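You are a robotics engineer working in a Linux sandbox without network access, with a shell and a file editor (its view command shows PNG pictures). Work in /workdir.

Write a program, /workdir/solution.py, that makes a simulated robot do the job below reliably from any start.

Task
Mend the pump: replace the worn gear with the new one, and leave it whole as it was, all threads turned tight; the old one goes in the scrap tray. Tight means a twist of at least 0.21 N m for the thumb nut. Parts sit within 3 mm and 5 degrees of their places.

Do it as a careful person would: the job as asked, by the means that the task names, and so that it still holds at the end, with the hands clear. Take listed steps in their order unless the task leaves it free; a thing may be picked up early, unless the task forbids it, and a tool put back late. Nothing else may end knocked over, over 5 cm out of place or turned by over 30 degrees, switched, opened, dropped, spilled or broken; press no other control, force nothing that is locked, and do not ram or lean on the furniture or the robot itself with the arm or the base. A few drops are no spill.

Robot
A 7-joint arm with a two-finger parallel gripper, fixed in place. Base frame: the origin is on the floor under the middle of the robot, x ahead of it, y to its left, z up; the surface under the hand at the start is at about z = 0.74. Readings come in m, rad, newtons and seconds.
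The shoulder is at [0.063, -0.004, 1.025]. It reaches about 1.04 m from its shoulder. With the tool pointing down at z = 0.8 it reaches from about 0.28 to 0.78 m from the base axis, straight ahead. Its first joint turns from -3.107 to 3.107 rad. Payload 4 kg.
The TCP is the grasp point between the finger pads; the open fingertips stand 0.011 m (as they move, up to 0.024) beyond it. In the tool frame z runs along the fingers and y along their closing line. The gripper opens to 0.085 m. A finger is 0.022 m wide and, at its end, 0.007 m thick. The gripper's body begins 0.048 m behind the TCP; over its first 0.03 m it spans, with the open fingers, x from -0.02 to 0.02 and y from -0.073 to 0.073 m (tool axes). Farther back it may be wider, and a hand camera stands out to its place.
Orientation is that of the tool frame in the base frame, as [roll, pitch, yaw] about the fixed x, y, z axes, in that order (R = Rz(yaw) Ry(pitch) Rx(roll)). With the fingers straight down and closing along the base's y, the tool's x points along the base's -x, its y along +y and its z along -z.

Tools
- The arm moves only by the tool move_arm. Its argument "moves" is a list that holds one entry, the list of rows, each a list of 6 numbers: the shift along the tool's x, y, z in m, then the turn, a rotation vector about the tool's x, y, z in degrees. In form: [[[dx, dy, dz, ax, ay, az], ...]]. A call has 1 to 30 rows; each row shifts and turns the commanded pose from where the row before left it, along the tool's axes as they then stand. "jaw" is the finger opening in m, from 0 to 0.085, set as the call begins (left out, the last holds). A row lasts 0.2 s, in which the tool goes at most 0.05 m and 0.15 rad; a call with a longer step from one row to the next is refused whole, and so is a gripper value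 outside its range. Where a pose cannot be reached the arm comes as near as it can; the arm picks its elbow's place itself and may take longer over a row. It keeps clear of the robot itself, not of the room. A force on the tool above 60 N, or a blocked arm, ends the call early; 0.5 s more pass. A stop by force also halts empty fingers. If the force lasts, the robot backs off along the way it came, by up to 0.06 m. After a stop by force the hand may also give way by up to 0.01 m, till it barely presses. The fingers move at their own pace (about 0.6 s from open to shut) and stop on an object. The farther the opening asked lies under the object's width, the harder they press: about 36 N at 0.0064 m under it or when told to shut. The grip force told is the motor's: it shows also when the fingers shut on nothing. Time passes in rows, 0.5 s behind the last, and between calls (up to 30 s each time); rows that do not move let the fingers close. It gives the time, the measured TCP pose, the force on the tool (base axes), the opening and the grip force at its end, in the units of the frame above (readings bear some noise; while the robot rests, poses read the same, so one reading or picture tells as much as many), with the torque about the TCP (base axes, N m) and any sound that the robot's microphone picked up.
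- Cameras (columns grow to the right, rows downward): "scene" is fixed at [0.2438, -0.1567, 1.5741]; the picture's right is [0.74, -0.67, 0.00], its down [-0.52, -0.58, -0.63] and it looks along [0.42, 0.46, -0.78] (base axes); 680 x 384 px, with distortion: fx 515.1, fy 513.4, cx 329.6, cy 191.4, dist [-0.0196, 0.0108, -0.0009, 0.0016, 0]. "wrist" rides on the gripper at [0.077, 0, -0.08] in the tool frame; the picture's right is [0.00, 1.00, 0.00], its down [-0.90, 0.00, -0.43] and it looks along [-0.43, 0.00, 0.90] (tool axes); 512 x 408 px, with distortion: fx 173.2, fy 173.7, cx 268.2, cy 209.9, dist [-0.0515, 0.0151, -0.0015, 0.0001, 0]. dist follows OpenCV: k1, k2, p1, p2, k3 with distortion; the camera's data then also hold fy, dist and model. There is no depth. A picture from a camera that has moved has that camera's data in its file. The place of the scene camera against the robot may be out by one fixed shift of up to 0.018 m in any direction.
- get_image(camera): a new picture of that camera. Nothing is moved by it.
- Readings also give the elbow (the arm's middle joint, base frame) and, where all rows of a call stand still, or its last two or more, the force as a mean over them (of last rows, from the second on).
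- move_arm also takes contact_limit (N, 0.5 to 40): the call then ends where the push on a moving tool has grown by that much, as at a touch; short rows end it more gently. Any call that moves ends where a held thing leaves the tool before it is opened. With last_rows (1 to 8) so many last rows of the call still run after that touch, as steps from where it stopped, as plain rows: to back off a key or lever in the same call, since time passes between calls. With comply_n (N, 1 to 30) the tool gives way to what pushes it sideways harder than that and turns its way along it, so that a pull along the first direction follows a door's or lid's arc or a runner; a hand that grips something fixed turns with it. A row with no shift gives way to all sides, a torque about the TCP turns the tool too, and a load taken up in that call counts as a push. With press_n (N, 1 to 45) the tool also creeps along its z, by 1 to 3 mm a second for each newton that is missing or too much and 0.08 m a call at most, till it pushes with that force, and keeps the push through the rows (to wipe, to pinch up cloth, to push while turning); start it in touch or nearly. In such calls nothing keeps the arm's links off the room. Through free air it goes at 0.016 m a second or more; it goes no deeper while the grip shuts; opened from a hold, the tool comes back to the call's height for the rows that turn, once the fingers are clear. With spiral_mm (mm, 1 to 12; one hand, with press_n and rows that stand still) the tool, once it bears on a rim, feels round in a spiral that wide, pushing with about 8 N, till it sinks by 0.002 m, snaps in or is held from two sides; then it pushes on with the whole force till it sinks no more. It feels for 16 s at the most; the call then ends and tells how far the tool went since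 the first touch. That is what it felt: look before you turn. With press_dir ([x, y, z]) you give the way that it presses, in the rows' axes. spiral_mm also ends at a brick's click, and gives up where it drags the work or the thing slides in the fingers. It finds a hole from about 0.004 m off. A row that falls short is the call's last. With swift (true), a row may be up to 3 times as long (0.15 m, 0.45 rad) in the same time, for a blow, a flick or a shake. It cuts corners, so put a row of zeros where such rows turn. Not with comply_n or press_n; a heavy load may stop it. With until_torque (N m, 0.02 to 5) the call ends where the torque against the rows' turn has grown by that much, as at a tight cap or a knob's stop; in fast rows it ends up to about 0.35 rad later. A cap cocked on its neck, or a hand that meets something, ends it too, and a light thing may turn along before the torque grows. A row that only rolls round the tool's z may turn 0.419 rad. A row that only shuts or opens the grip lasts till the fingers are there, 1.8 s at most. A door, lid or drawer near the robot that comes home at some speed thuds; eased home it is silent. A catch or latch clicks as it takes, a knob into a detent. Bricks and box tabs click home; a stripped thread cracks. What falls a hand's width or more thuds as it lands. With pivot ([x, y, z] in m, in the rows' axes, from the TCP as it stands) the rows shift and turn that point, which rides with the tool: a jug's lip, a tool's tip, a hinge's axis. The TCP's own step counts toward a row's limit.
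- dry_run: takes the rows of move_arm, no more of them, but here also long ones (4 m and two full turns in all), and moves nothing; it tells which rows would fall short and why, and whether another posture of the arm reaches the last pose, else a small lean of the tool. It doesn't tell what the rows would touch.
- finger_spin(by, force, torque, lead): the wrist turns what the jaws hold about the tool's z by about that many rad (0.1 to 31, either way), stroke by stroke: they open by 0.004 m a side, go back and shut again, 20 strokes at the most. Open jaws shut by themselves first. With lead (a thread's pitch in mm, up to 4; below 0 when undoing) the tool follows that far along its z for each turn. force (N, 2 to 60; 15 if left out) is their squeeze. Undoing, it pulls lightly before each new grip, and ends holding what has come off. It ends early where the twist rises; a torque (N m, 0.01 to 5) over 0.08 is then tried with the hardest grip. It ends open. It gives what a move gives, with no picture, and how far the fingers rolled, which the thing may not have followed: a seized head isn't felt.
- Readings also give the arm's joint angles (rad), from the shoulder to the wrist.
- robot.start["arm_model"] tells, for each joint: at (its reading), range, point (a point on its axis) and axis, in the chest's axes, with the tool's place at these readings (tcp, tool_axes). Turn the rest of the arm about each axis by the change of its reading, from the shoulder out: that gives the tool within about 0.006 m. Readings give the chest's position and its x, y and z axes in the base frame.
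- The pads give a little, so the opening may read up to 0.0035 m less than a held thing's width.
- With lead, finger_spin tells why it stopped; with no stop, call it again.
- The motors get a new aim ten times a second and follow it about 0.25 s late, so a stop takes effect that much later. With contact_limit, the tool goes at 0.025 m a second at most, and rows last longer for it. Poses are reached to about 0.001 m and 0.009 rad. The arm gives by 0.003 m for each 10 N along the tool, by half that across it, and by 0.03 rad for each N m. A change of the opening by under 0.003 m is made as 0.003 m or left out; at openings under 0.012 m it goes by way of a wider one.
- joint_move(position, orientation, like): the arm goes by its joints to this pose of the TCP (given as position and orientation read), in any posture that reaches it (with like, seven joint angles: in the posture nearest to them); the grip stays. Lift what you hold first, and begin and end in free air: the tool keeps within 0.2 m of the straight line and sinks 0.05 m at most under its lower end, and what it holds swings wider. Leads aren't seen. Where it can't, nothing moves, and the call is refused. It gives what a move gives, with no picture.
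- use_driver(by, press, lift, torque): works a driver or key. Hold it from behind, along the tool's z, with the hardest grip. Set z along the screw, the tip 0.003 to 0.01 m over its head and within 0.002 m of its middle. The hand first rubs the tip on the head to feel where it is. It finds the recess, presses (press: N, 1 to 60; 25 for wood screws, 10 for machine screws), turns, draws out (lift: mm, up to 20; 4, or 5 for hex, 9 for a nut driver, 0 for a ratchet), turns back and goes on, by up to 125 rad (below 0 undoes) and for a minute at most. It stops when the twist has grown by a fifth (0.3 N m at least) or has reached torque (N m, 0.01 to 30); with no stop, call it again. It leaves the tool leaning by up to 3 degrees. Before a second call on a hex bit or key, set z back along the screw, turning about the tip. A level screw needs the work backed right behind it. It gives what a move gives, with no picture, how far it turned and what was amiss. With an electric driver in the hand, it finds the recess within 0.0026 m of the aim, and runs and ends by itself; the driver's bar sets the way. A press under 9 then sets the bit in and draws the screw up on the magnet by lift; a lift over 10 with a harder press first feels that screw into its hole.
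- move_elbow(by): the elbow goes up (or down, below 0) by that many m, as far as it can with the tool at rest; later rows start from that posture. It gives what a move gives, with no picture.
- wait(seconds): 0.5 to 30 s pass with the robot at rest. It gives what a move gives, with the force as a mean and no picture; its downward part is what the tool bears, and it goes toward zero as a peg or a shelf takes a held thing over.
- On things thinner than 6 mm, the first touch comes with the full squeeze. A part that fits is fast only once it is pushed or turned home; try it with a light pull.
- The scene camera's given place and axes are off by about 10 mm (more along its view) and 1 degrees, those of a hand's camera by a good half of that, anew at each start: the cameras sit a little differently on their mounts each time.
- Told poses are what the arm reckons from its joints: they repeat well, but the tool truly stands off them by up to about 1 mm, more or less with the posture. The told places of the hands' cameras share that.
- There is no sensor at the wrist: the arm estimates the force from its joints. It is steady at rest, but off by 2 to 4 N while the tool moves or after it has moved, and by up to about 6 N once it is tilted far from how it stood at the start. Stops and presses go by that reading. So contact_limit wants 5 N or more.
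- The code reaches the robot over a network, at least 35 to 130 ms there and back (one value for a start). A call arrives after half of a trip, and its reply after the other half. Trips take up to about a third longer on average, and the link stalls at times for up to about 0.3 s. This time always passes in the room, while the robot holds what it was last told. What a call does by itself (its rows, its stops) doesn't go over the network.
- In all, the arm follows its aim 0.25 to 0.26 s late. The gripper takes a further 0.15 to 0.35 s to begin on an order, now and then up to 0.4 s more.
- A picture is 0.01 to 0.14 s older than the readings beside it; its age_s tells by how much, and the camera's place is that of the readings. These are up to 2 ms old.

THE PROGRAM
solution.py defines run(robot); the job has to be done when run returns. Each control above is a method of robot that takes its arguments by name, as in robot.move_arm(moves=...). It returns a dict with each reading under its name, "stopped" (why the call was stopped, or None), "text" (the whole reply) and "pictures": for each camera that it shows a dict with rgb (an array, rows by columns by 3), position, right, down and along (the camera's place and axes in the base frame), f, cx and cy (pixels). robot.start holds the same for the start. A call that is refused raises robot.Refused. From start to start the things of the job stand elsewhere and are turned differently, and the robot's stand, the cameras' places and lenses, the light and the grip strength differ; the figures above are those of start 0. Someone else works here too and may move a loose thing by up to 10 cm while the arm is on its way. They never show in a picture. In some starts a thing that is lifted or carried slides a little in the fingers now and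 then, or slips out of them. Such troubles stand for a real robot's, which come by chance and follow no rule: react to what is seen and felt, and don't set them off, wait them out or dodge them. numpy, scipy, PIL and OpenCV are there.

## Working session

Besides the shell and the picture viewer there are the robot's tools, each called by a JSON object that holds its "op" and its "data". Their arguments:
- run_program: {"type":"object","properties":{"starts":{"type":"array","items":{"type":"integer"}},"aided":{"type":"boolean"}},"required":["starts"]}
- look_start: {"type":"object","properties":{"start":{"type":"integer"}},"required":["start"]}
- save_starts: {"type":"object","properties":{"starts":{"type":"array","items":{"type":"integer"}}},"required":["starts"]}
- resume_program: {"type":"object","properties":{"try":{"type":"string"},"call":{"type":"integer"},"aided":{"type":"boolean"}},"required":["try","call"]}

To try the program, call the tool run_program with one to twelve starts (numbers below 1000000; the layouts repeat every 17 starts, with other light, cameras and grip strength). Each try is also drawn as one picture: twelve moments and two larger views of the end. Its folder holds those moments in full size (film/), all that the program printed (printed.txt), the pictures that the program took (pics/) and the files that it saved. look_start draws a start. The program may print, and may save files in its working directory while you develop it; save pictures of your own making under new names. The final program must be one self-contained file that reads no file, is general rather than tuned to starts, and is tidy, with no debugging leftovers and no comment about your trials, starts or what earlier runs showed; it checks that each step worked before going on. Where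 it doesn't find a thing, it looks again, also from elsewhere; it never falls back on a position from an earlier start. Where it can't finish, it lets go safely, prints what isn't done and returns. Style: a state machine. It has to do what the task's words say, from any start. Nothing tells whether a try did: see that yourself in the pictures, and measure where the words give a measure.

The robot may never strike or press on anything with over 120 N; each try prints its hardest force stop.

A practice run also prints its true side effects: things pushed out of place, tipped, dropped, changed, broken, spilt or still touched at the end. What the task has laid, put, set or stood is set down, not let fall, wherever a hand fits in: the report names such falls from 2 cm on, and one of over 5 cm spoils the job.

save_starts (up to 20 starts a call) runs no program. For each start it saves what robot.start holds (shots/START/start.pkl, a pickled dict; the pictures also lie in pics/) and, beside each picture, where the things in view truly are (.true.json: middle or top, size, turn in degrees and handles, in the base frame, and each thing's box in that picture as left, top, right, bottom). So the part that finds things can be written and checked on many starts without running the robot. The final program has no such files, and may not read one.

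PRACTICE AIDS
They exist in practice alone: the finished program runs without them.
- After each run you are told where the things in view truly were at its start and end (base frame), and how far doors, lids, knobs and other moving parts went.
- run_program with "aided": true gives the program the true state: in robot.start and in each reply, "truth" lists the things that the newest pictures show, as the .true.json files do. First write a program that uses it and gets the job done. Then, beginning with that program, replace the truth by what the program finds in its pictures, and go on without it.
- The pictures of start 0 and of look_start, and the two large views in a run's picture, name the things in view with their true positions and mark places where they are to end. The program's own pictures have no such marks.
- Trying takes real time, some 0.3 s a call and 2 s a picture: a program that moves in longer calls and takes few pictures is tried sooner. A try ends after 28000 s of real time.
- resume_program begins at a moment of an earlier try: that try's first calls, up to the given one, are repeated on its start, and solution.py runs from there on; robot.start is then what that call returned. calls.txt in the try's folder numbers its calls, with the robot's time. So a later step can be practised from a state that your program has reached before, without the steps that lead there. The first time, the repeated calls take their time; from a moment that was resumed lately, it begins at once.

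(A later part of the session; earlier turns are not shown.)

```bash
cd /workdir/dev; cat g_geometry.py g_bench.py; ls /workdir/runs/038_start2 /workdir/runs/038_start2/film
```

```text
"""Mend the gear pump: open it, swap the worn gear for the new one, close it and tighten the nuts."""
import itertools
import re
from collections import Counter, namedtuple
from enum import Enum, auto

import cv2
import numpy as np
from scipy import ndimage
from scipy.spatial import ConvexHull, cKDTree
from scipy.spatial.transform import Rotation

# ---------------------------------------------------------------- geometry

UP = np.array([0.0, 0.0, 1.0])


def wrap(angle, period=2 * np.pi):
    return (angle + period / 2) % period - period / 2


def direction(angle):
    return np.array([np.cos(angle), np.sin(angle), 0.0])


def frame(position=(0, 0, 0), yaw=0.0, tilt=0.0, spin=0.0):
    """4 x 4 placement: its z leans by tilt toward the direction yaw, and it is turned by spin about that z."""
    matrix = np.eye(4)
    matrix[:3, :3] = Rotation.from_euler("ZYZ", [yaw, tilt, spin]).as_matrix()
    matrix[:3, 3] = position
    return matrix


def turned(vector, pivot):
    """4 x 4 turn by a rotation vector about a point."""
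    matrix = np.eye(4)
    matrix[:3, :3] = cv2.Rodrigues(np.array(vector, float))[0]
    matrix[:3, 3] = pivot - matrix[:3, :3] @ pivot
    return matrix


def apply(matrix, points):
    return np.asarray(points) @ matrix[:3, :3].T + matrix[:3, 3]


def turns(count, period=2 * np.pi):
    return np.arange(count) * period / count


def yaw_of(matrix):
    return np.arctan2(matrix[1, 0], matrix[0, 0])


def prism(outline, low, high):
    return np.array([[x, y, z] for z in (low, high) for x, y in outline])


def circle(radius, count=20):
    return [radius * direction(a)[:2] for a in turns(count)]


def rectangle(length, width, corner=0.0):
    return [np.array([sx * (length / 2 - corner), sy * (width / 2 - corner)]) + corner * direction(a)[:2]
            for k, (sx, sy) in enumerate([(1, 1), (-1, 1), (-1, -1), (1, -1)])
            for a in np.linspace(k, k + 1, 5 if corner else 1) * np.pi / 2]


def filled(pieces):
    """Points that fill a body of convex pieces."""
    points = list(pieces)
    for piece in pieces:
        axes = [np.linspace(a, b, int((b - a) / 0.004) + 2) for a, b in zip(piece.min(0), piece.max(0))]
        grid = np.stack(np.meshgrid(*axes), -1).reshape(-1, 3)
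        faces = ConvexHull(piece).equations
        points.append(grid[(grid @ faces[:, :3].T + faces[:, 3]).max(1) < 1e-6])
    return np.concatenate(points)
from g_arm import *
# ---------------------------------------------------------------- the bench: what is where, and how to get at it

APPROACH = 0.045
SAG = 0.015  # how far a part can slide down between the pads and still be held
LEAFLET_SLOPE = 2.7


class Bench:
    """Map of the table, and the choice of grasps, free places and ways that keep clear of what is on it."""

    def __init__(self, arm):
        self.arm = arm
        self.table = 0.74
        self.pump = None  # on the table, x along it and y away from the robot
        self.parts = []
        self.others = np.zeros((0, 3))  # points on the things that the job doesn't need
        self.spots = self.room = None  # places in front of the pump, and how far around each the mat is bare

    def on_pump(self, along=0.0, across=0.0, height=0.0):
        return apply(self.pump, [along, across, height])

    def seat(self, along, height):
        return self.pump @ frame((along, 0, height))

    def place_pump(self, place):
        yaw = yaw_of(place) + np.pi * (place[:3, 1] @ (place[:3, 3] - self.arm.shoulder) < 0)
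        self.pump = frame([*place[:2, 3], self.table], yaw)

    def solids(self, without=None):
        parts = [part for part in self.parts if part not in (without, self.arm.load)]
        return np.concatenate([apply(self.pump, PUMP), *(apply(part.place, part.kind.solid) for part in parts)])

    def chart(self, views):
        """Whatever else covers the mat is an obstacle: low, or behind the pump the leaflet that leans back."""
        cell = 0.004
        along, across = np.meshgrid(np.arange(-0.5, 0.5, cell), np.arange(-0.42, 0.36, cell), indexing="ij")
        grid = apply(self.pump, np.dstack([along, across, 0 * along]))
        layers = from_above(views, "thing", grid)
        mat = (layers < 0.4).any(0)
        known = np.concatenate([self.solids(), *(apply(part.place, filled(part.kind.pieces)) for part in self.parts)])
        unknown = ~mat & (cKDTree(known[:, :2]).query(grid[..., :2], distance_upper_bound=0.02)[0] > 0.008)
        tall = ndimage.binary_opening(ndimage.binary_closing(unknown & (across > 0.05)), np.ones((12, 12)))
        tall = ndimage.binary_dilation(tall)
        low = grid[ndimage.binary_opening(unknown & np.isfinite(layers).any(0))]
        rise = np.minimum(tall.cumsum(1) * cell * LEAFLET_SLOPE, 0.27)
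        self.others = np.concatenate([grid[tall] + rise[tall, None] * UP, low + 0.02 * UP, low + 0.01 * UP])
        front = across < -0.09
        self.spots, self.room = grid[front], ndimage.distance_transform_edt(np.pad(mat, 1))[1:-1, 1:-1][front] * cell

    def obstacles(self, without=None):
        return cKDTree(np.concatenate([self.others, self.solids(without)]))

    def possible(self, part, place):
        """Whether a part could be at a place: not inside anything, and borne by something."""
        distances = self.obstacles(part).query(apply(place, part.kind.solid), distance_upper_bound=0.01)[0]
        lowest = part.kind.lowest(place) - self.table
        return lowest > -0.007 and (distances < 0.0025).mean() < 0.2 and min(lowest, distances.min()) < 0.008

    def gaps(self, pose, spheres, obstacles):
        """Distance of each sphere of the hand from the table and from the nearest obstacle."""
        centres = apply(tool_of(pose), spheres[:, :3])
        distances = obstacles.query(centres, distance_upper_bound=0.1)[0]
        return np.minimum(distances, centres[:, 2] - self.table) - spheres[:, 3]

    def trouble(self, pose, opening, obstacles):
        """Cost of a pose: none if it is roomy and near in heading, infinite if it is out of reach or hits something."""
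        if not self.arm.reaches(pose):
            return np.inf
        spheres = hand_spheres(opening)
        gaps = self.gaps(pose, spheres, obstacles)
        if gaps.min() < 0.001 or self.gaps(backed(pose, APPROACH / 2), spheres, obstacles).min() < 0.001:
            return np.inf
        cramped = np.maximum(0.008 + spheres[:, 3] / 2 - gaps, 0).sum()
        wound = max(abs(self.arm.posture(pose)[2]) - 2.5, 0)
        return 30 * cramped + 2 * wound + np.linalg.norm(pose[4:]) + 0.08 * abs(pose[3] - self.arm.aim[3])

    def best_grasp(self, part, place):
        """Cost, pose and grip of the best way to take a part that stands at a place."""
        obstacles = self.obstacles(part)
        best = np.inf, None, None
        for cost, tips, grip in sorted(part.kind.grasps(place), key=lambda grasp: grasp[0]):
            if cost < best[0] and tips[2, 2] < -0.55:
                pose = self.arm.unwound(pose_of(tips @ frame(-fingertip(grip.width) * UP)))
                cost += self.trouble(pose, grip.opening, obstacles)
                if cost < best[0] and self.arm.reaches(backed(pose, APPROACH)):
                    best = cost, pose, grip
        return best

    def nudges(self, part):
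        """Start and end pose for each way to push a part along with the shut fingers, those toward free room first."""
        others, every = self.obstacles(part), self.obstacles()
        body, ways = apply(part.place, part.kind.solid), []
        for angle in sorted(turns(8), key=lambda a: -others.query(body + 0.02 * direction(a))[0].mean()):
            push = direction(angle)
            behind = part.middle - (((part.middle - body) @ push).max() + 0.011) * push
            heights = np.arange(body[:, 2].min() + 0.004, body[:, 2].max() - 0.003, 0.003) + fingertip(0)
            for height, side in itertools.product(heights, (-1, 1)):
                start = self.arm.unwound(np.r_[behind[:2], height, angle + side * np.pi / 2, 0, 0])
                end = shifted(start, 0.03 * push)
                costs = [self.trouble(pose, 0, others) for pose in np.linspace(start, end, 5)]
                if self.trouble(start, 0, every) + sum(costs) < np.inf:
                    ways.append((start, end))
                    break
        return ways

    def releases(self, part, spot, floor, tilt):
        """Cost, pose and placement for each way to set the held part down at a spot with that tilt."""
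        obstacles = self.obstacles()
        level = part.hold[1 if part.grip.low else 0, :3]  # the tool's axis that stays level
        spin = np.pi / 2 - np.arctan2(level[1], level[0])
        for yaw, flip in itertools.product(turns(24), turns(2)):
            place = part.kind.resting(np.r_[spot[:2], yaw, tilt, spin + flip], floor)
            tool = place @ np.linalg.inv(part.hold)
            if tool[2, 2] < -0.5:
                pose = self.arm.unwound(pose_of(tool))
                cost = self.trouble(pose, part.grip.opening, obstacles)
                if cost < np.inf and self.arm.reaches(backed(pose, APPROACH)):
                    yield cost, pose, place

    def free_spot(self, near, radius):
        """The place nearest to a point, in front of the pump and in easy reach, with the mat bare around it."""
        room = np.minimum(self.room, cKDTree(self.solids()[:, :2]).query(self.spots[:, :2])[0])
        reach = np.linalg.norm(self.spots[:, :2] - self.arm.shoulder[:2], axis=1)
        faults = np.maximum(radius - room, 0) + np.maximum(abs(reach - 0.51) - 0.1, 0)
        return self.spots[(np.linalg.norm(self.spots - near, axis=1) + 10 * faults).argmin()]

    def shun(self, spot):
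        self.room = np.minimum(self.room, np.linalg.norm(self.spots - spot, axis=1) - 0.04)

    def route(self, goal, opening):
        """Poses that lead to the goal as low and as straight as the obstacles allow."""
        arm, obstacles, spheres = self.arm, self.obstacles(), hand_spheres(opening)
        if arm.load:
            load = apply(arm.load.hold, arm.load.kind.solid[::5])
            spheres = np.r_[spheres, np.c_[load, np.full(len(load), SAG / 3)]]
        best = -np.inf, None
        for retreat, rise in itertools.product((0, 0.08, 0.16), (0.115, 0.135, 0.16, 0.2, 0.25)):
            first, last = (shifted(pose, max(self.table + rise - pose[2], 0) * UP) for pose in (arm.aim, goal))
            way = [first, *(shifted(pose, -retreat * self.pump[:3, 1]) for pose in (first, last) if retreat), last]
            way = [arm.within_reach(pose) for pose in way]
            gap = min(self.gaps(pose, spheres, obstacles).min()
                      for a, b in zip(way, way[1:]) for pose in np.linspace(a, b, 25))
            if gap > best[0] + 0.002:
                best = gap, [*way, goal]
            if gap > 0.015:
                break
        return best[1]
/workdir/runs/038_start2:
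calls.txt
film
film.png
log.txt
pic001.pkl
pic003.pkl
pic005.pkl
pic007.pkl
pic009.pkl
pic011.pkl
pic013.pkl
pic015.pkl
pic017.pkl
pic019.pkl
pic021.pkl
pic1001.pkl
pic1003.pkl
pic1005.pkl
pic1007.pkl
pic1011.pkl
pic1013.pkl
pic1015.pkl
pic1017.pkl
pic1019.pkl
pic1021.pkl
pic1023.pkl
pic1025.pkl
pic1027.pkl
pic1029.pkl
pic1031.pkl
pic1033.pkl
pic1035.pkl
pic1037.pkl
pic1039.pkl
pic1041.pkl
pic1043.pkl
pic1045.pkl
pic1047.pkl
pic1049.pkl
pic1051.pkl
pic1053.pkl
pic1055.pkl
pic1057.pkl
pic1059.pkl
pic1061.pkl
pic1063.pkl
pic1065.pkl
pic1067.pkl
pic1069.pkl
pic1071.pkl
pic1073.pkl
pic1075.pkl
pic1077.pkl
pic1079.pkl
pic1081.pkl
pic153.pkl
pic155.pkl
pic157.pkl
pic159.pkl
pic161.pkl
pic163.pkl
pic167.pkl
pic178.pkl
pic180.pkl
pic182.pkl
pic184.pkl
pic186.pkl
pic188.pkl
pic190.pkl
pic192.pkl
pic194.pkl
pic196.pkl
pic198.pkl
pic207.pkl
pic209.pkl
pic211.pkl
pic213.pkl
pic222.pkl
pic224.pkl
pic226.pkl
pic228.pkl
pic240.pkl
pic242.pkl
pic244.pkl
pic247.pkl
pic256.pkl
pic258.pkl
pic260.pkl
pic262.pkl
pic271.pkl
pic273.pkl
pic275.pkl
pic277.pkl
pic279.pkl
pic281.pkl
pic285.pkl
pic296.pkl
pic298.pkl
pic300.pkl
pic304.pkl
pic315.pkl
pic317.pkl
pic319.pkl
pic321.pkl
pic323.pkl
pic325.pkl
pic328.pkl
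pic340.pkl
pic342.pkl
pic344.pkl
pic348.pkl
pic358.pkl
pic360.pkl
pic362.pkl
pic364.pkl
pic374.pkl
pic376.pkl
pic378.pkl
pic380.pkl
pic382.pkl
pic384.pkl
pic386.pkl
pic388.pkl
pic390.pkl
pic392.pkl
pic394.pkl
pic396.pkl
pic398.pkl
pic407.pkl
pic409.pkl
pic411.pkl
pic415.pkl
pic470.pkl
pic472.pkl
pic474.pkl
pic476.pkl
pic478.pkl
pic480.pkl
pic483.pkl
pic492.pkl
pic494.pkl
pic496.pkl
pic500.pkl
pic514.pkl
pic516.pkl
pic518.pkl
pic523.pkl
pic525.pkl
pic527.pkl
pic529.pkl
pic531.pkl
pic533.pkl
pic535.pkl
pic537.pkl
pic539.pkl
pic541.pkl
pic543.pkl
pic545.pkl
pic547.pkl
pic549.pkl
pic551.pkl
pic553.pkl
pic555.pkl
pic557.pkl
pic559.pkl
pic561.pkl
pic563.pkl
pic565.pkl
pic567.pkl
pic569.pkl
pic571.pkl
pic573.pkl
pic575.pkl
pic577.pkl
pic579.pkl
pic581.pkl
pic583.pkl
pic585.pkl
pic587.pkl
pic591.pkl
pic593.pkl
pic595.pkl
pic597.pkl
pic599.pkl
pic601.pkl
pic603.pkl
pic605.pkl
pic607.pkl
pic609.pkl
pic611.pkl
pic613.pkl
pic615.pkl
pic617.pkl
pic619.pkl
pic621.pkl
pic623.pkl
pic625.pkl
pic627.pkl
pic629.pkl
pic631.pkl
pic633.pkl
pic635.pkl
pic637.pkl
pic639.pkl
pic641.pkl
pic643.pkl
pic645.pkl
pic647.pkl
pic649.pkl
pic651.pkl
pic653.pkl
pic655.pkl
pic659.pkl
pic661.pkl
pic663.pkl
pic665.pkl
pic667.pkl
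pic669.pkl
pic671.pkl
pic673.pkl
pic675.pkl
pic677.pkl
pic679.pkl
pic681.pkl
pic683.pkl
pic685.pkl
pic687.pkl
pic689.pkl
pic691.pkl
pic693.pkl
pic695.pkl
pic697.pkl
pic699.pkl
pic701.pkl
pic703.pkl
pic705.pkl
pic707.pkl
pic709.pkl
pic711.pkl
pic713.pkl
pic715.pkl
pic717.pkl
pic719.pkl
pic721.pkl
pic723.pkl
pic727.pkl
pic729.pkl
pic731.pkl
pic733.pkl
pic735.pkl
pic737.pkl
pic739.pkl
pic741.pkl
pic743.pkl
pic745.pkl
pic747.pkl
pic749.pkl
pic751.pkl
pic753.pkl
pic755.pkl
pic757.pkl
pic759.pkl
pic761.pkl
pic763.pkl
pic765.pkl
pic767.pkl
pic769.pkl
pic771.pkl
pic773.pkl
pic775.pkl
pic777.pkl
pic779.pkl
pic781.pkl
pic783.pkl
pic785.pkl
pic787.pkl
pic789.pkl
pic791.pkl
pic793.pkl
pic795.pkl
pic797.pkl
pic801.pkl
pic803.pkl
pic805.pkl
pic807.pkl
pic809.pkl
pic811.pkl
pic813.pkl
pic815.pkl
pic817.pkl
pic819.pkl
pic821.pkl
pic823.pkl
pic825.pkl
pic827.pkl
pic829.pkl
pic831.pkl
pic833.pkl
pic835.pkl
pic837.pkl
pic839.pkl
pic841.pkl
pic843.pkl
pic845.pkl
pic847.pkl
pic849.pkl
pic851.pkl
pic853.pkl
pic855.pkl
pic857.pkl
pic859.pkl
pic861.pkl
pic863.pkl
pic865.pkl
pic869.pkl
pic871.pkl
pic873.pkl
pic878.pkl
pic880.pkl
pic882.pkl
pic884.pkl
pic886.pkl
pic888.pkl
pic890.pkl
pic892.pkl
pic894.pkl
pic896.pkl
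pic898.pkl
pic900.pkl
pic902.pkl
pic904.pkl
pic906.pkl
pic908.pkl
pic910.pkl
pic912.pkl
pic914.pkl
pic916.pkl
pic918.pkl
pic920.pkl
pic922.pkl
pic924.pkl
pic926.pkl
pic928.pkl
pic930.pkl
pic932.pkl
pic934.pkl
pic936.pkl
pic940.pkl
pic942.pkl
pic944.pkl
pic949.pkl
pic951.pkl
pic953.pkl
pic955.pkl
pic957.pkl
pic959.pkl
pic961.pkl
pic963.pkl
pic965.pkl
pic967.pkl
pic969.pkl
pic971.pkl
pic973.pkl
pic975.pkl
pic977.pkl
pic979.pkl
pic981.pkl
pic983.pkl
pic985.pkl
pic987.pkl
pic989.pkl
pic991.pkl
pic993.pkl
pic995.pkl
pic997.pkl
pic999.pkl
pics
printed.txt
solution.py

/workdir/runs/038_start2/film:
00_0s.png
01_48s.png
02_107s.png
03_173s.png
04_277s.png
05_431s.png
06_700s.png
07_863s.png
08_1063s.png
09_1313s.png
10_1623s.png
11_1977s.png
```

```bash
cd /workdir/dev; cat g_parts.py g_vision.py
```

```text
from g_vision import *
# ---------------------------------------------------------------- the parts

STUD, BORE = 0.054, 0.0165  # from the pump's middle, along it
GEAR_SEAT, GEAR_FACE, COVER_SEAT, NUT_SEAT, STUD_TOP = 0.014, 0.042, 0.046, 0.068, 0.082  # over the table
TRAY_FLOOR = 0.004
TOOTH = 2 * np.pi / 10
LEAD = 0.00125 / (2 * np.pi)  # of the studs' thread, in m per rad
THREAD = 0.007  # how far over its seat a nut meets the thread
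PAD = 0.022  # width of a finger
BITE = 0.007  # how far from their tips the fingers cross a part's axis, where there is room
CELL = 0.002
CLEAR = 0.7  # likeness that leaves no doubt

# A way to hold a part: its width there and the opening on the way in. The fingertips stay over low when they come from
# the part's top, and under high when they come from its foot; with neither, the fingers close on its two ends.
Grip = namedtuple("Grip", "width opening low high cost", defaults=[None, None, 0])


class Kind:
    """A kind of part, with the middle of its foot as origin.

    Its bodies, as (convex pieces, colour), are what pictures show of it, and its bulk is the room that it takes.
    Rests are the (yaw, tilt, spin) in which it can lie."""

    def __init__(self, name, bodies, rests, grips=(), bulk=None):
        self.name, self.bodies, self.rests, self.grips = name, bodies, rests, grips
        self.pieces, self.colour = bodies[0]
        self.corners, self.solid = np.concatenate(bulk or self.pieces), filled(bulk or self.pieces)
        self.height = self.corners[:, 2].max()

    def resting(self, figures, floor):
        """Placement on a floor, from x and y of its middle, yaw, tilt and spin."""
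        place = frame((0, 0, 0), *figures[2:5])
        place[:2, 3] = figures[:2] - place[:2, 2] * self.height / 2
        place[2, 3] = floor - self.lowest(place)
        return place

    def middle(self, place):
        return apply(place, self.height / 2 * UP)

    def lowest(self, place):
        return apply(place, self.corners)[:, 2].min()

    def grasps(self, place):
        """Cost, frame of the fingertips and grip for each grasp.

        The more it slants, the more grasps it takes to stand the part up; the camera limits the slant on its side."""
        sides, slants = turns(2), [0, -25, 25, -45, 45, -135, 135, 180]
        if self is not COVER:
            place = frame(place[:3, 3], np.arctan2(place[1, 2], place[0, 2]), np.arccos(np.clip(place[2, 2], -1, 1)))
            sides, slants = turns(24), range(-170, 181, 10)
        depths = [(BITE, 0, 0), (0.003, 0, 2), (BITE, 0.007, 2), (0.003, 0.007, 4)]  # bite, shift toward the end, cost
        for side, slant, grip, (bite, shift, cost) in itertools.product(sides, np.radians(slants), self.grips, depths):
            corner = PAD / 2 * abs(np.sin(slant)) + bite * abs(np.cos(slant)) + shift
            cost += grip.cost + 3 * sum([slant != 0, abs(slant - 0.09) > 0.88, abs(slant - 0.09) > 2.45])
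            if grip.low and abs(slant) < 1.6:
                axis = frame((grip.low + corner) * UP, side, np.pi + slant)
            elif grip.high:
                axis = frame((grip.high - corner) * UP, side, np.pi + slant)
            elif not grip.low and slant == 0:
                axis = frame(self.height / 2 * UP, side + np.pi / 2, np.pi / 2, np.pi / 2)
            else:
                continue
            yield cost, place @ axis @ frame(bite * UP), grip

    def stencil(self, rest):
        """Filter that answers 1 to the part's footprint in a clear surrounding."""
        half = int(np.abs(self.corners).max() / CELL) + 16
        inside = np.zeros((2 * half + 1,) * 2, np.uint8)
        for piece in self.pieces:
            cells = apply(self.resting(np.r_[0, 0, rest], 0), piece)[:, 1::-1] / CELL + half
            cv2.fillConvexPoly(inside, cv2.convexHull(cells.round().astype(np.int32)), 1)
        around = ndimage.binary_dilation(inside, iterations=5) & (inside == 0)
        return inside / inside.sum() - around / around.sum()


def wheel(flank):
    """A gear's body, from the radii and half widths of a tooth."""
    tooth = prism([(radius, side * width) for radius, width in flank for side in (-1, 1)], 0.008, 0.028)
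    return [prism(circle(0.013), 0.008, 0.028), *(apply(frame(yaw=a), tooth) for a in turns(10))]


NEW_WHEEL = wheel([(0.012, 0.0034), (0.016, 0.0027), (0.019, 0.0008)])
WORN_WHEEL = wheel([(0.012, 0.003), (0.0175, 0.0005)])
SHAFT = [prism(circle(0.005, 10), 0, 0.008), prism(circle(0.006, 12), 0.028, 0.05)]
GEAR_RESTS = [(0, 0, a) for a in turns(3, TOOTH)] + [(a, t, TOOTH / 2) for t in (0.53, 1.57, 2.08) for a in turns(12)]
GEAR_GRIPS = [Grip(0.012, 0.03, 0.0345), Grip(0.012, 0.02, 0.0345, cost=1),  # by the shaft
              Grip(0.036, 0.056, 0.007, 0.032, 7), Grip(0.036, 0.046, 0.007, 0.032, 8),  # by the teeth
              Grip(0.05, 0.062, cost=18)]
NEW_GEAR = Kind("new gear", [(NEW_WHEEL + SHAFT, "pale")], GEAR_RESTS, GEAR_GRIPS)
WORN_GEAR = Kind("worn gear", [(WORN_WHEEL, "brown"), ([prism(circle(0.006, 12), 0.0495, 0.05)], "grey")],
                 GEAR_RESTS, GEAR_GRIPS, WORN_WHEEL + SHAFT)

NUT_GRIP = Grip(0.0275, 0.044, 0.0035, 0.0165)
NUT = Kind("thumb nut", [([prism(circle(0.009, 12), 0, 0.006), prism(circle(0.0135), 0.006, 0.019)], "nut")],
           [(0, 0, 0), (0, np.pi, 0)] + [(a, tilt, 0) for tilt in (0.91, np.pi / 2) for a in turns(10)],
           [NUT_GRIP, NUT_GRIP._replace(opening=0.035, cost=1), Grip(0.019, 0.029, cost=11)])

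CASE = rectangle(0.136, 0.056, 0.014)
COVER = Kind("cover", [([prism(CASE, 0, 0.022)], "blue")],
             [(a, tilt, np.pi / 2) for a in turns(18, np.pi) for tilt in (0, np.pi / 2)],
             [Grip(0.056, 0.078, 0.006, 0.017), Grip(0.056, 0.066, 0.006, 0.017, 1), Grip(0.022, 0.044, cost=11)])

TRAY_RIM = rectangle(0.129, 0.089, 0.012)
TRAY = Kind("scrap tray", [([prism(TRAY_RIM, 0, 0.025)], "yellow")], [(0, 0, a) for a in turns(12, np.pi)],
            bulk=[prism([a, b, 0.99 * a], 0, 0.025) for a, b in zip(TRAY_RIM, np.roll(TRAY_RIM, 1, 0))])

PLATE = [prism(rectangle(0.2, 0.09), 0, 0.01)]
PUMP = filled([*PLATE, prism(CASE, 0, COVER_SEAT), prism(rectangle(0.012, 0.104), 0.022, 0.036),  # with its ports
               *(prism(rectangle(0.012, 0.02), 0.042, 0.06) + [s * 0.08, 0, 0] for s in (-1, 1)),  # the gasket's tabs
               *(prism(circle(0.004), 0, STUD_TOP) + [s * STUD, 0, 0] for s in (-1, 1))])
PUMP = PUMP[(np.hypot(abs(PUMP[:, 0]) - BORE, PUMP[:, 1]) > 0.02) | (PUMP[:, 2] < GEAR_SEAT - 0.003)]


class Part:
    """One part: where it was last known to be, its seat in the pump, and how it sits in the hand while it is held."""

    def __init__(self, kind, place=None, seat=None):
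        self.kind, self.place, self.seat = kind, seat if place is None else place, seat
        self.hold = self.grip = None
        self.askew = False  # it has fallen, or was found off the table, so that its placement is only rough
        self.tried = []  # the placements at which grasps have failed since it was last held

    @property
    def middle(self):
        return self.kind.middle(self.place)

    @property
    def seated(self):
        return self.place is self.seat

    def near_seat(self, distance):
        return self.seat is not None and np.linalg.norm((self.middle - self.seat[:3, 3])[:2]) < distance

    def failures(self, place):
        """How many grasps have failed on it at about that placement."""
        axis = [0 * UP, 0.03 * UP]
        return sum(np.abs(apply(place, axis) - apply(tried, axis)).max() < 0.005 for tried in self.tried)

    def __str__(self):
        return "the " + self.kind.name


def settle(views, kind, figures, floor):
    """Likeness and placement of a part that rests on a floor about as the figures say."""
    tipped = np.sin(figures[3]) > 0.1
    spread = [0.01, 0.01, 0.4 if tipped else 1e-5, 0.03 if tipped else 1e-5, 0.3]
    figures = fit(views, kind.bodies, lambda x: kind.resting(x, floor), figures, spread, (5, 3, 2, 2))
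    place = kind.resting(figures, floor)
    return likeness(views, kind.bodies, place), place


def loosen(views, kind, place):
    """Likeness and placement of a part that lies about at a place, at whatever height and tilt."""
    def moved(x):
        return frame(x[:3]) @ place @ turned(x[3:], kind.height / 2 * UP)

    place = moved(fit(views, kind.bodies, moved, np.zeros(6), [0.01] * 3 + [0.2] * 3, (8, 6, 4, 3, 2, 2)))
    return likeness(views, kind.bodies, place), place


def from_above(views, colour, grid):
    """What each view shows of a colour at the points of a grid; NaN where it doesn't see them."""
    return np.array([sample(view.maps[colour], view.project(grid)) for view in views])


def search(views, kind, centre, radius, floors, allowed=lambda point: True):
    """The likeliest placements of a part within a radius, as (likeness, placement), the best first.

    On one floor the part rests; given several, it may lie at any height and tilt."""
    span = np.arange(-radius - 0.06, radius + 0.06, CELL)
    heights = np.add(floors, kind.height / 2)
    grid = np.stack(np.meshgrid(centre[0] + span, centre[1] + span, heights, indexing="ij"), -1)
    layers = np.stack([from_above(views, kind.colour, grid[:, :, k]) for k in range(len(floors))], -1)
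    shown = (np.nansum(layers, 0) / np.maximum(np.isfinite(layers).sum(0), 1)) ** min(len(floors), 2)
    answers = np.array([cv2.filter2D(shown, -1, kind.stencil(rest)).reshape(shown.shape) for rest in kind.rests])
    best = answers.max(0) * (np.linalg.norm(grid[..., :2] - centre[:2], axis=-1) < radius)
    peaks = map(tuple, np.argwhere((best == ndimage.maximum_filter(best, (11, 11, 5))) & (best > 0.18)))
    found = []
    for i, j, k in sorted((peak for peak in peaks if allowed(grid[peak])), key=lambda peak: -best[peak])[:6]:
        seeing = [view for view, layer in zip(views, layers) if np.isfinite(layer[i - 8:i + 9, j - 8:j + 9, k]).all()]
        seeing = sorted(seeing, key=lambda view: np.linalg.norm(view.origin - grid[i, j, k]))[:4] or views
        near = answers[:, i - 5:i + 6, j - 5:j + 6, k]
        trials = []
        for rest in np.argsort(-near.max((1, 2)))[:24]:
            if near[rest].max() > 0.7 * best[i, j, k]:
                di, dj = np.unravel_index(near[rest].argmax(), near[rest].shape)
                figures = np.r_[grid[i + di - 5, j + dj - 5, k, :2], kind.rests[rest]]
                if len(floors) == 1:
                    trials.append(settle(seeing, kind, figures, floors[0]))
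                else:
                    floor = heights[k] - kind.middle(kind.resting(figures, 0))[2]
                    trials.append(loosen(seeing, kind, kind.resting(figures, floor)))
        found += sorted(trials, key=lambda trial: -trial[0])[:3]
        if max(trial[0] for trial in trials) > CLEAR:
            break
    return sorted(found, key=lambda trial: -trial[0])


def oriented(views, place, before):
    """Of the cover's placements with one outline, the true one: only its underside has bores for the shafts."""
    turns_over = [turned(vector, COVER.height / 2 * UP) for vector in np.pi * np.eye(4, 3)]
    places = [place @ turn for turn in turns_over]
    places.sort(key=lambda p: -(p[:3, :3] * before[:3, :3] * [3, 0, 1]).sum())
    if abs(place[2, 2]) < 0.5:
        return places[0]
    upright, overturned = sorted(places[:2], key=lambda p: -p[2, 2])
    spots = [[[side * BORE, across, COVER.height] for side in (-1, 1)] for across in (0, -0.014, 0.014)]
    light = np.nanmedian(from_above(views, "light", apply(upright, spots)), (0, 2))
    return overturned if light[0] < 0.75 * light[1:].min() else upright
from g_geometry import *
# ---------------------------------------------------------------- pictures


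def ramp(value, zero, one):
    return np.clip((value - zero) / (one - zero), 0, 1)


def sample(image, pixels):
    """Values of a picture at pixels (rows x columns x 2); NaN outside it."""
    if not pixels.size:
        return np.zeros(pixels.shape[:2])
    pixels = pixels.astype(np.float32)
    return cv2.remap(image, pixels[..., 0], pixels[..., 1], cv2.INTER_LINEAR, borderValue=np.nan)


class View:
    """One picture: its camera, and for each colour a map (0 to 1) of where it shows, judged against the green mat."""

    def __init__(self, picture, mount=None):
        self.origin = np.array(picture["position"], float)
        self.axes = np.array([picture["right"], picture["down"], picture["along"]], float)
        self.focal = np.array([picture["f"], picture.get("fy", picture["f"])])
        self.centre = np.array([picture["cx"], picture["cy"]])
        self.dist = picture.get("dist", np.zeros(5))
        self.mount = np.zeros(6) if mount is None else mount
        rgb = cv2.GaussianBlur(picture["rgb"].astype(np.float32), (0, 0), 0.7)
        if mount is not None:  # below the fingertips the hand camera sees mostly the hand
            rgb = rgb[:int(self.centre[1] + 0.19 * self.focal[1])]
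        log = np.log(rgb + 8)
        red, blue = log[..., 0] - log[..., 1], log[..., 2] - log[..., 1]
        mat = (red + blue < -0.14) & (abs(red - blue) < 0.35)
        mat |= mat.sum() < 100
        red, blue = red - np.median(red[mat]), blue - np.median(blue[mat])
        light = (rgb.mean(-1) + 1) / np.median(rgb[mat].mean(-1) + 1)
        tint, neutral = np.hypot(red, blue), ramp(abs(red - blue), 0.55, 0.25)
        grey = ramp(red + blue, 0.03, 0.21) * neutral
        green = rgb[..., 1] - (rgb[..., 0] + rgb[..., 2]) / 2
        bare = (tint < 0.07).astype(np.float32)
        total, weight = (cv2.GaussianBlur(layer, (0, 0), 12) + 1e-6 for layer in (green * bare, bare))
        self.maps = {
            "nut": ramp(green * weight / total, 0.9, 0.1) * neutral * ramp(light, 1.3, 0.7),  # against the mat near by
            "thing": ramp(tint, 0.04, 0.14),
            "grey": grey,
            "pale": grey * ramp(light, 0.35, 0.5),
            "dark": grey * ramp(light, 0.95, 0.65),
            "blue": ramp(blue - red, 0.15, 0.6),
            "yellow": ramp(-blue, 0.05, 0.4),
            "brown": ramp(red, 0.22, 0.4) * ramp(red, 0.85, 0.65) * ramp(red + 0.6 * blue, 0.08, 0.32),
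            "light": light,
        }

    def project(self, points):
        local = ((points - self.origin) @ self.axes.T - self.mount[:3]) @ cv2.Rodrigues(self.mount[3:])[0]
        x, y = np.moveaxis(np.clip(local[..., :2] / np.maximum(local[..., 2:], 1e-3), -2.5, 2.5), -1, 0)
        k1, k2, p1, p2, k3 = self.dist
        r2 = x * x + y * y
        radial = 1 + r2 * (k1 + r2 * (k2 + r2 * k3))
        u = x * radial + 2 * p1 * x * y + p2 * (r2 + 2 * x * x)
        v = y * radial + 2 * p2 * x * y + p1 * (r2 + 2 * y * y)
        return np.stack([u, v], -1) * self.focal + self.centre

    def outline(self, pieces, place):
        """Points (in its own frame) along the outline of a body of convex pieces, with their outward normals."""
        points, ahead, hulls = [], [], []
        for piece in pieces:
            pixels = self.project(apply(place, piece))
            ring = cv2.convexHull(pixels.astype(np.float32), returnPoints=False).ravel()
            after = np.roll(ring, -1)
            sides = pixels[after] - pixels[ring]
            ends = np.r_[0, np.cumsum(np.linalg.norm(sides, axis=1) + 1e-9)]
            at = np.interp(np.arange(0.5, ends[-1], max(1.5, ends[-1] / 150)), ends, np.arange(len(ends)))
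            side = at.astype(int)
            edge = piece[after[side]] - piece[ring[side]]
            points.append(piece[ring[side]] + (at - side)[:, None] * edge)
            ahead.append(points[-1] + 0.01 * edge)
            hulls.append((pixels[ring], sides[:, ::-1] * [1, -1]))
        owner = np.repeat(np.arange(len(pieces)), [len(p) for p in points])
        points = np.concatenate(points)
        pixels = self.project(apply(place, points))
        normals = (self.project(apply(place, np.concatenate(ahead))) - pixels)[:, ::-1] * [1, -1]
        normals /= np.linalg.norm(normals, axis=1, keepdims=True) + 1e-12
        free = np.ones(len(points), bool)
        for index, (corners, outward) in enumerate(hulls):
            beyond = (pixels + 0.7 * normals) @ outward.T - (corners * outward).sum(1)
            free &= (beyond.max(1) > 0) | (owner == index)
        return points[free], normals[free]

    def edges(self, pieces, colour, place, reach):
        """For each outline point in view: the nearest strong edge of the colour within reach (pixels) of it."""
        points, normals = self.outline(pieces, place)
        pixels = self.project(apply(place, points))
        steps = np.arange(-reach - 1.5, reach + 1.6, 0.5)
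        values = sample(self.maps[colour], pixels[:, None] + steps[:, None] * normals[:, None])
        seen = ~np.isnan(values).any(1)
        drop = values[seen, :-6] - values[seen, 6:]
        slope = values[seen, 2:-4] - values[seen, 4:-2]
        best = (drop + slope - 0.2 * abs(steps[3:-3]) / reach).argmax(1)
        near = np.maximum(slope, 0) ** 2 * (abs(np.arange(slope.shape[1]) - best[:, None]) <= 2) + 1e-9
        offset = near @ steps[3:-3] / near.sum(1)
        strength = np.maximum(drop[np.arange(len(best)), best], 0)
        return points[seen], normals[seen], pixels[seen] + offset[:, None] * normals[seen], strength

    def contrast(self, pieces, colour, place):
        """For each outline point: how much more of the colour lies inside than outside; NaN where out of view."""
        points, normals = self.outline(pieces, place)
        pixels = self.project(apply(place, points))
        inside, outside = sample(self.maps[colour], np.array([pixels - 1.3 * normals, pixels + 1.3 * normals]))
        return inside - outside


def fit(views, bodies, place_of, start, spread, reaches):
    """Adjust the figures of place_of till the bodies (pieces, colour) lie on their edges in the views."""
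    count = len(start)
    start, spread = np.r_[start, np.zeros(len(bodies))], np.r_[spread, np.full(len(bodies), 0.1)]
    figures = start.copy()  # the last ones tell how far each colour bleeds over its edge, in pixels
    for reach in reaches:
        place = place_of(figures[:count])
        edges = [(view, count + k, *view.edges(*body, place, reach)) for view in views for k, body in enumerate(bodies)]

        def misfit(values):
            place = place_of(values[:count])
            return np.concatenate([((view.project(apply(place, points)) - goals) * normals).sum(1) + values[bleed]
                                   for view, bleed, points, normals, goals, _ in edges])

        miss = misfit(figures)
        slopes = np.transpose([misfit(figures + step) - miss for step in np.diag(spread) * 0.01]) / 0.01
        strength = np.concatenate([edge[-1] for edge in edges]) ** 2
        step = np.zeros(len(figures))
        for _ in range(4):
            weighted = slopes.T * strength / (1 + ((miss + slopes @ step) / (0.25 * reach)) ** 2)
            pull = weighted @ miss + (figures - start) / spread
            step = -np.linalg.solve(weighted @ slopes + np.eye(len(step)), pull)
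        figures += step * spread
    return figures[:count]


def likeness(views, bodies, place):
    """From 0 to 1: how clearly the outline of the bodies shows at that place."""
    contrast = np.concatenate([view.contrast(*body, place) for view in views for body in bodies])
    seen = contrast[~np.isnan(contrast)]
    return (seen + np.clip(seen / 0.35, -1, 1)).sum() / 2 / max(len(seen), 0.6 * len(contrast) / len(views), 1)
```

```bash
cd /workdir; grep -H "slipped" runs/*/printed.txt | grep -v "^runs/0\(0\|10\)" | awk -F: '{print $1": "$2":"$3}' | sort | uniq -c | tail -70; cat dev/m_tilt.py; cat dev/t30.py
```

```text
      1 runs/020_start0/printed.txt: START_NUT: the thumb nut slipped out of the fingers
      1 runs/020_start12/printed.txt: FIT_COVER: the cover slipped out of the fingers
      1 runs/020_start2/printed.txt: SCRAP_WORN_GEAR: the worn gear slipped out of the fingers
      1 runs/022_start1/printed.txt:     raise Setback(f"the {lost.kind.name} slipped out of the fingers"):
      1 runs/022_start1/printed.txt: <run_path>.Setback: the new gear slipped out of the fingers
      1 runs/022_start22/printed.txt:     raise Setback(f"the {lost.kind.name} slipped out of the fingers"):
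      1 runs/022_start22/printed.txt: <run_path>.Setback: the cover slipped out of the fingers
      1 runs/026_start0/printed.txt: FIT_NEW_GEAR: the new gear slipped out of the fingers
      1 runs/026_start0/printed.txt: REMOVE_COVER: the cover slipped out of the fingers
      1 runs/026_start0/printed.txt: REMOVE_NUTS: the thumb nut slipped out of the fingers
      1 runs/026_start0/printed.txt: SCRAP_WORN_GEAR: the worn gear slipped out of the fingers
      1 runs/026_start10/printed.txt: FIT_NEW_GEAR: the new gear slipped out of the fingers
      1 runs/026_start10/printed.txt: FIT_NUTS: the thumb nut slipped out of the fingers
      1 runs/026_start10/printed.txt: REMOVE_COVER: the cover slipped out of the fingers
      2 runs/026_start10/printed.txt: REMOVE_NUTS: the thumb nut slipped out of the fingers
      1 runs/026_start10/printed.txt: SCRAP_WORN_GEAR: the worn gear slipped out of the fingers
      1 runs/026_start14/printed.txt: FIT_NEW_GEAR: the new gear slipped out of the fingers
      1 runs/026_start14/printed.txt: FIT_NUTS: the thumb nut slipped out of the fingers
      1 runs/026_start14/printed.txt: REMOVE_COVER: the cover slipped out of the fingers
      1 runs/026_start14/printed.txt: REMOVE_NUTS: the thumb nut slipped out of the fingers
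      1 runs/026_start2/printed.txt: REMOVE_COVER: the cover slipped out of the fingers
      1 runs/026_start2/printed.txt: SCRAP_WORN_GEAR: the worn gear slipped out of the fingers
      1 runs/027_start1/printed.txt: f the cover slipped out of the fingers:
      2 runs/027_start1/printed.txt: f the thumb nut slipped out of the fingers:
      2 runs/027_start1/printed.txt: f the worn gear slipped out of the fingers:
      1 runs/027_start12/printed.txt: f the thumb nut slipped out of the fingers:
      1 runs/027_start4/printed.txt: f the thumb nut slipped out of the fingers:
      4 runs/027_start7/printed.txt: f the cover slipped out of the fingers:
      2 runs/027_start7/printed.txt: f the new gear slipped out of the fingers:
      2 runs/027_start7/printed.txt: f the thumb nut slipped out of the fingers:
      1 runs/027_start7/printed.txt: f the worn gear slipped out of the fingers:
      1 runs/027_start7/printed.txt: take_out the new gear slipped out of the fingers:
      3 runs/028_start6/printed.txt: the cover slipped out of the fingers:
      1 runs/028_start9/printed.txt: the new gear slipped out of the fingers:
      1 runs/029_start109/printed.txt: FIT_NEW_GEAR: the new gear slipped out of the fingers
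      1 runs/034_start213/printed.txt: While getting clear: the worn gear slipped out of the fingers
      1 runs/034_start217/printed.txt: FIT_NEW_GEAR: the new gear slipped out of the fingers
      1 runs/037_start0/printed.txt: FIT_NUTS: the thumb nut slipped out of the fingers
      1 runs/037_start1/printed.txt: SCRAP_WORN_GEAR: the worn gear slipped out of the fingers
      1 runs/037_start1/printed.txt: While getting clear: the thumb nut slipped out of the fingers
      1 runs/037_start10/printed.txt: FIT_COVER: the cover slipped out of the fingers
      1 runs/037_start15/printed.txt: FIT_COVER: the cover slipped out of the fingers
      2 runs/037_start15/printed.txt: FIT_NUTS: the thumb nut slipped out of the fingers
      1 runs/037_start16/printed.txt: FIT_COVER: the cover slipped out of the fingers
      1 runs/037_start16/printed.txt: FIT_NUTS: the thumb nut slipped out of the fingers
      2 runs/038_start2/printed.txt: the thumb nut slipped out of the fingers:
import random
def drive(job, step):
    for k in range(PATIENCE + 1):
        try:
            step(); log('## OK after', k); return
        except Setback as e:
            print(e); job.get_clear()
    log('## FAILED'); raise RuntimeError('gave up')
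def MODE(job):
    rng = random.Random(int(job.robot.start['pictures']['scene']['rgb'].astype(int).sum()))
    for step in (job.find_pump, job.survey, job.remove_nuts, job.remove_nuts): drive(job, step)
    bench = job.bench
    def tilt(nut):
        job.pick(nut)
        spot = bench.free_spot(bench.on_pump(rng.uniform(-0.1, 0.1), -0.15), 0.1)
        ways = list(bench.releases(nut, spot, bench.table, 0.91))
        _, pose, place = rng.choice(ways)
        job.travel(shifted(pose, 0.025 * UP)); job.lower(pose, place)
        nut.place, nut.askew = frame(place[:3, 3] + 0.05 * UP), True
        log('## TILTED')
    def setup(nut):
        job.fetch(nut); log('## FETCHED'); job.park(bench.on_pump(0, -0.15))
    for nut in job.nuts:
        drive(job, lambda: tilt(nut)); drive(job, lambda: setup(nut)); drive(job, lambda: tilt(nut))
    job.pending = list(job.nuts)
    for step in (job.fit_nuts, job.fit_nuts, job.tighten_nuts, job.tighten_nuts): drive(job, step)
import sys,re,glob,pickle,os
sys.path.insert(0,'/workdir/dev')
from g_job import *
from multiprocessing import Pool
def cases():
    for f in sorted(glob.glob('/workdir/runs/0[23]*/log.txt')):
        d=os.path.dirname(f); imgs=[]; fresh=False
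        for l in open(f):
            m=re.match(r'\s+\[(\d+)\] image',l)
            if m: imgs.append(int(m[1])); fresh=True
            m=re.match(r'\s+search thumb nut ([34]) (0\.[5-9])',l)
            if m and fresh:
                fresh=False; yield d,imgs[-int(m[1]):]
def load(c):
    d,ns=c; views=[]; truth=None
    for n in ns:
        (k,pic,tr),mount,table,pump,pose=pickle.load(open(f'{d}/pic{n:03d}.pkl','rb'))
        views.append(View(pic,mount)); truth=tr or truth
    return views,truth,table
def work(c):
    try: views,truth,table=load(c)
    except Exception as e: return None
    nuts=[t for t in truth or [] if t['name']=='thumb nut' and 0.74<t['centre'][2]<0.757]
    if not nuts: return None
    mid=np.mean([v.origin for v in views],0)
    t=min(nuts,key=lambda t:np.linalg.norm((t['centre']-mid)[:2]))
    if np.linalg.norm((t['centre']-mid)[:2])>0.1: return None
    best={}
    for rest in NUT.rests:
        s,p=settle(views,NUT,np.r_[np.array(t['centre'][:2])+0.001,rest],table)
        k=int(round(np.degrees(rest[1]))); best[k]=max(best.get(k,0),round(float(s),2))
    return c[0].split('/')[-1],c[1],t['tilt'],best
if __name__=='__main__':
    cs=list(cases()); print(len(cs))
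    with Pool(4) as p: R=[r for r in p.map(work,cs) if r]
    pickle.dump(R,open('nutcases.pkl','wb'))
    up=[r for r in R if r[2]<10]
    print('upright',len(up))
    for k in (180,52,90): print(k,np.percentile([r[3][0]-r[3][k] for r in up],[0,2,10,50,100]).round(3))
    for r in R:
        if r[2]>=10: print(r)
```

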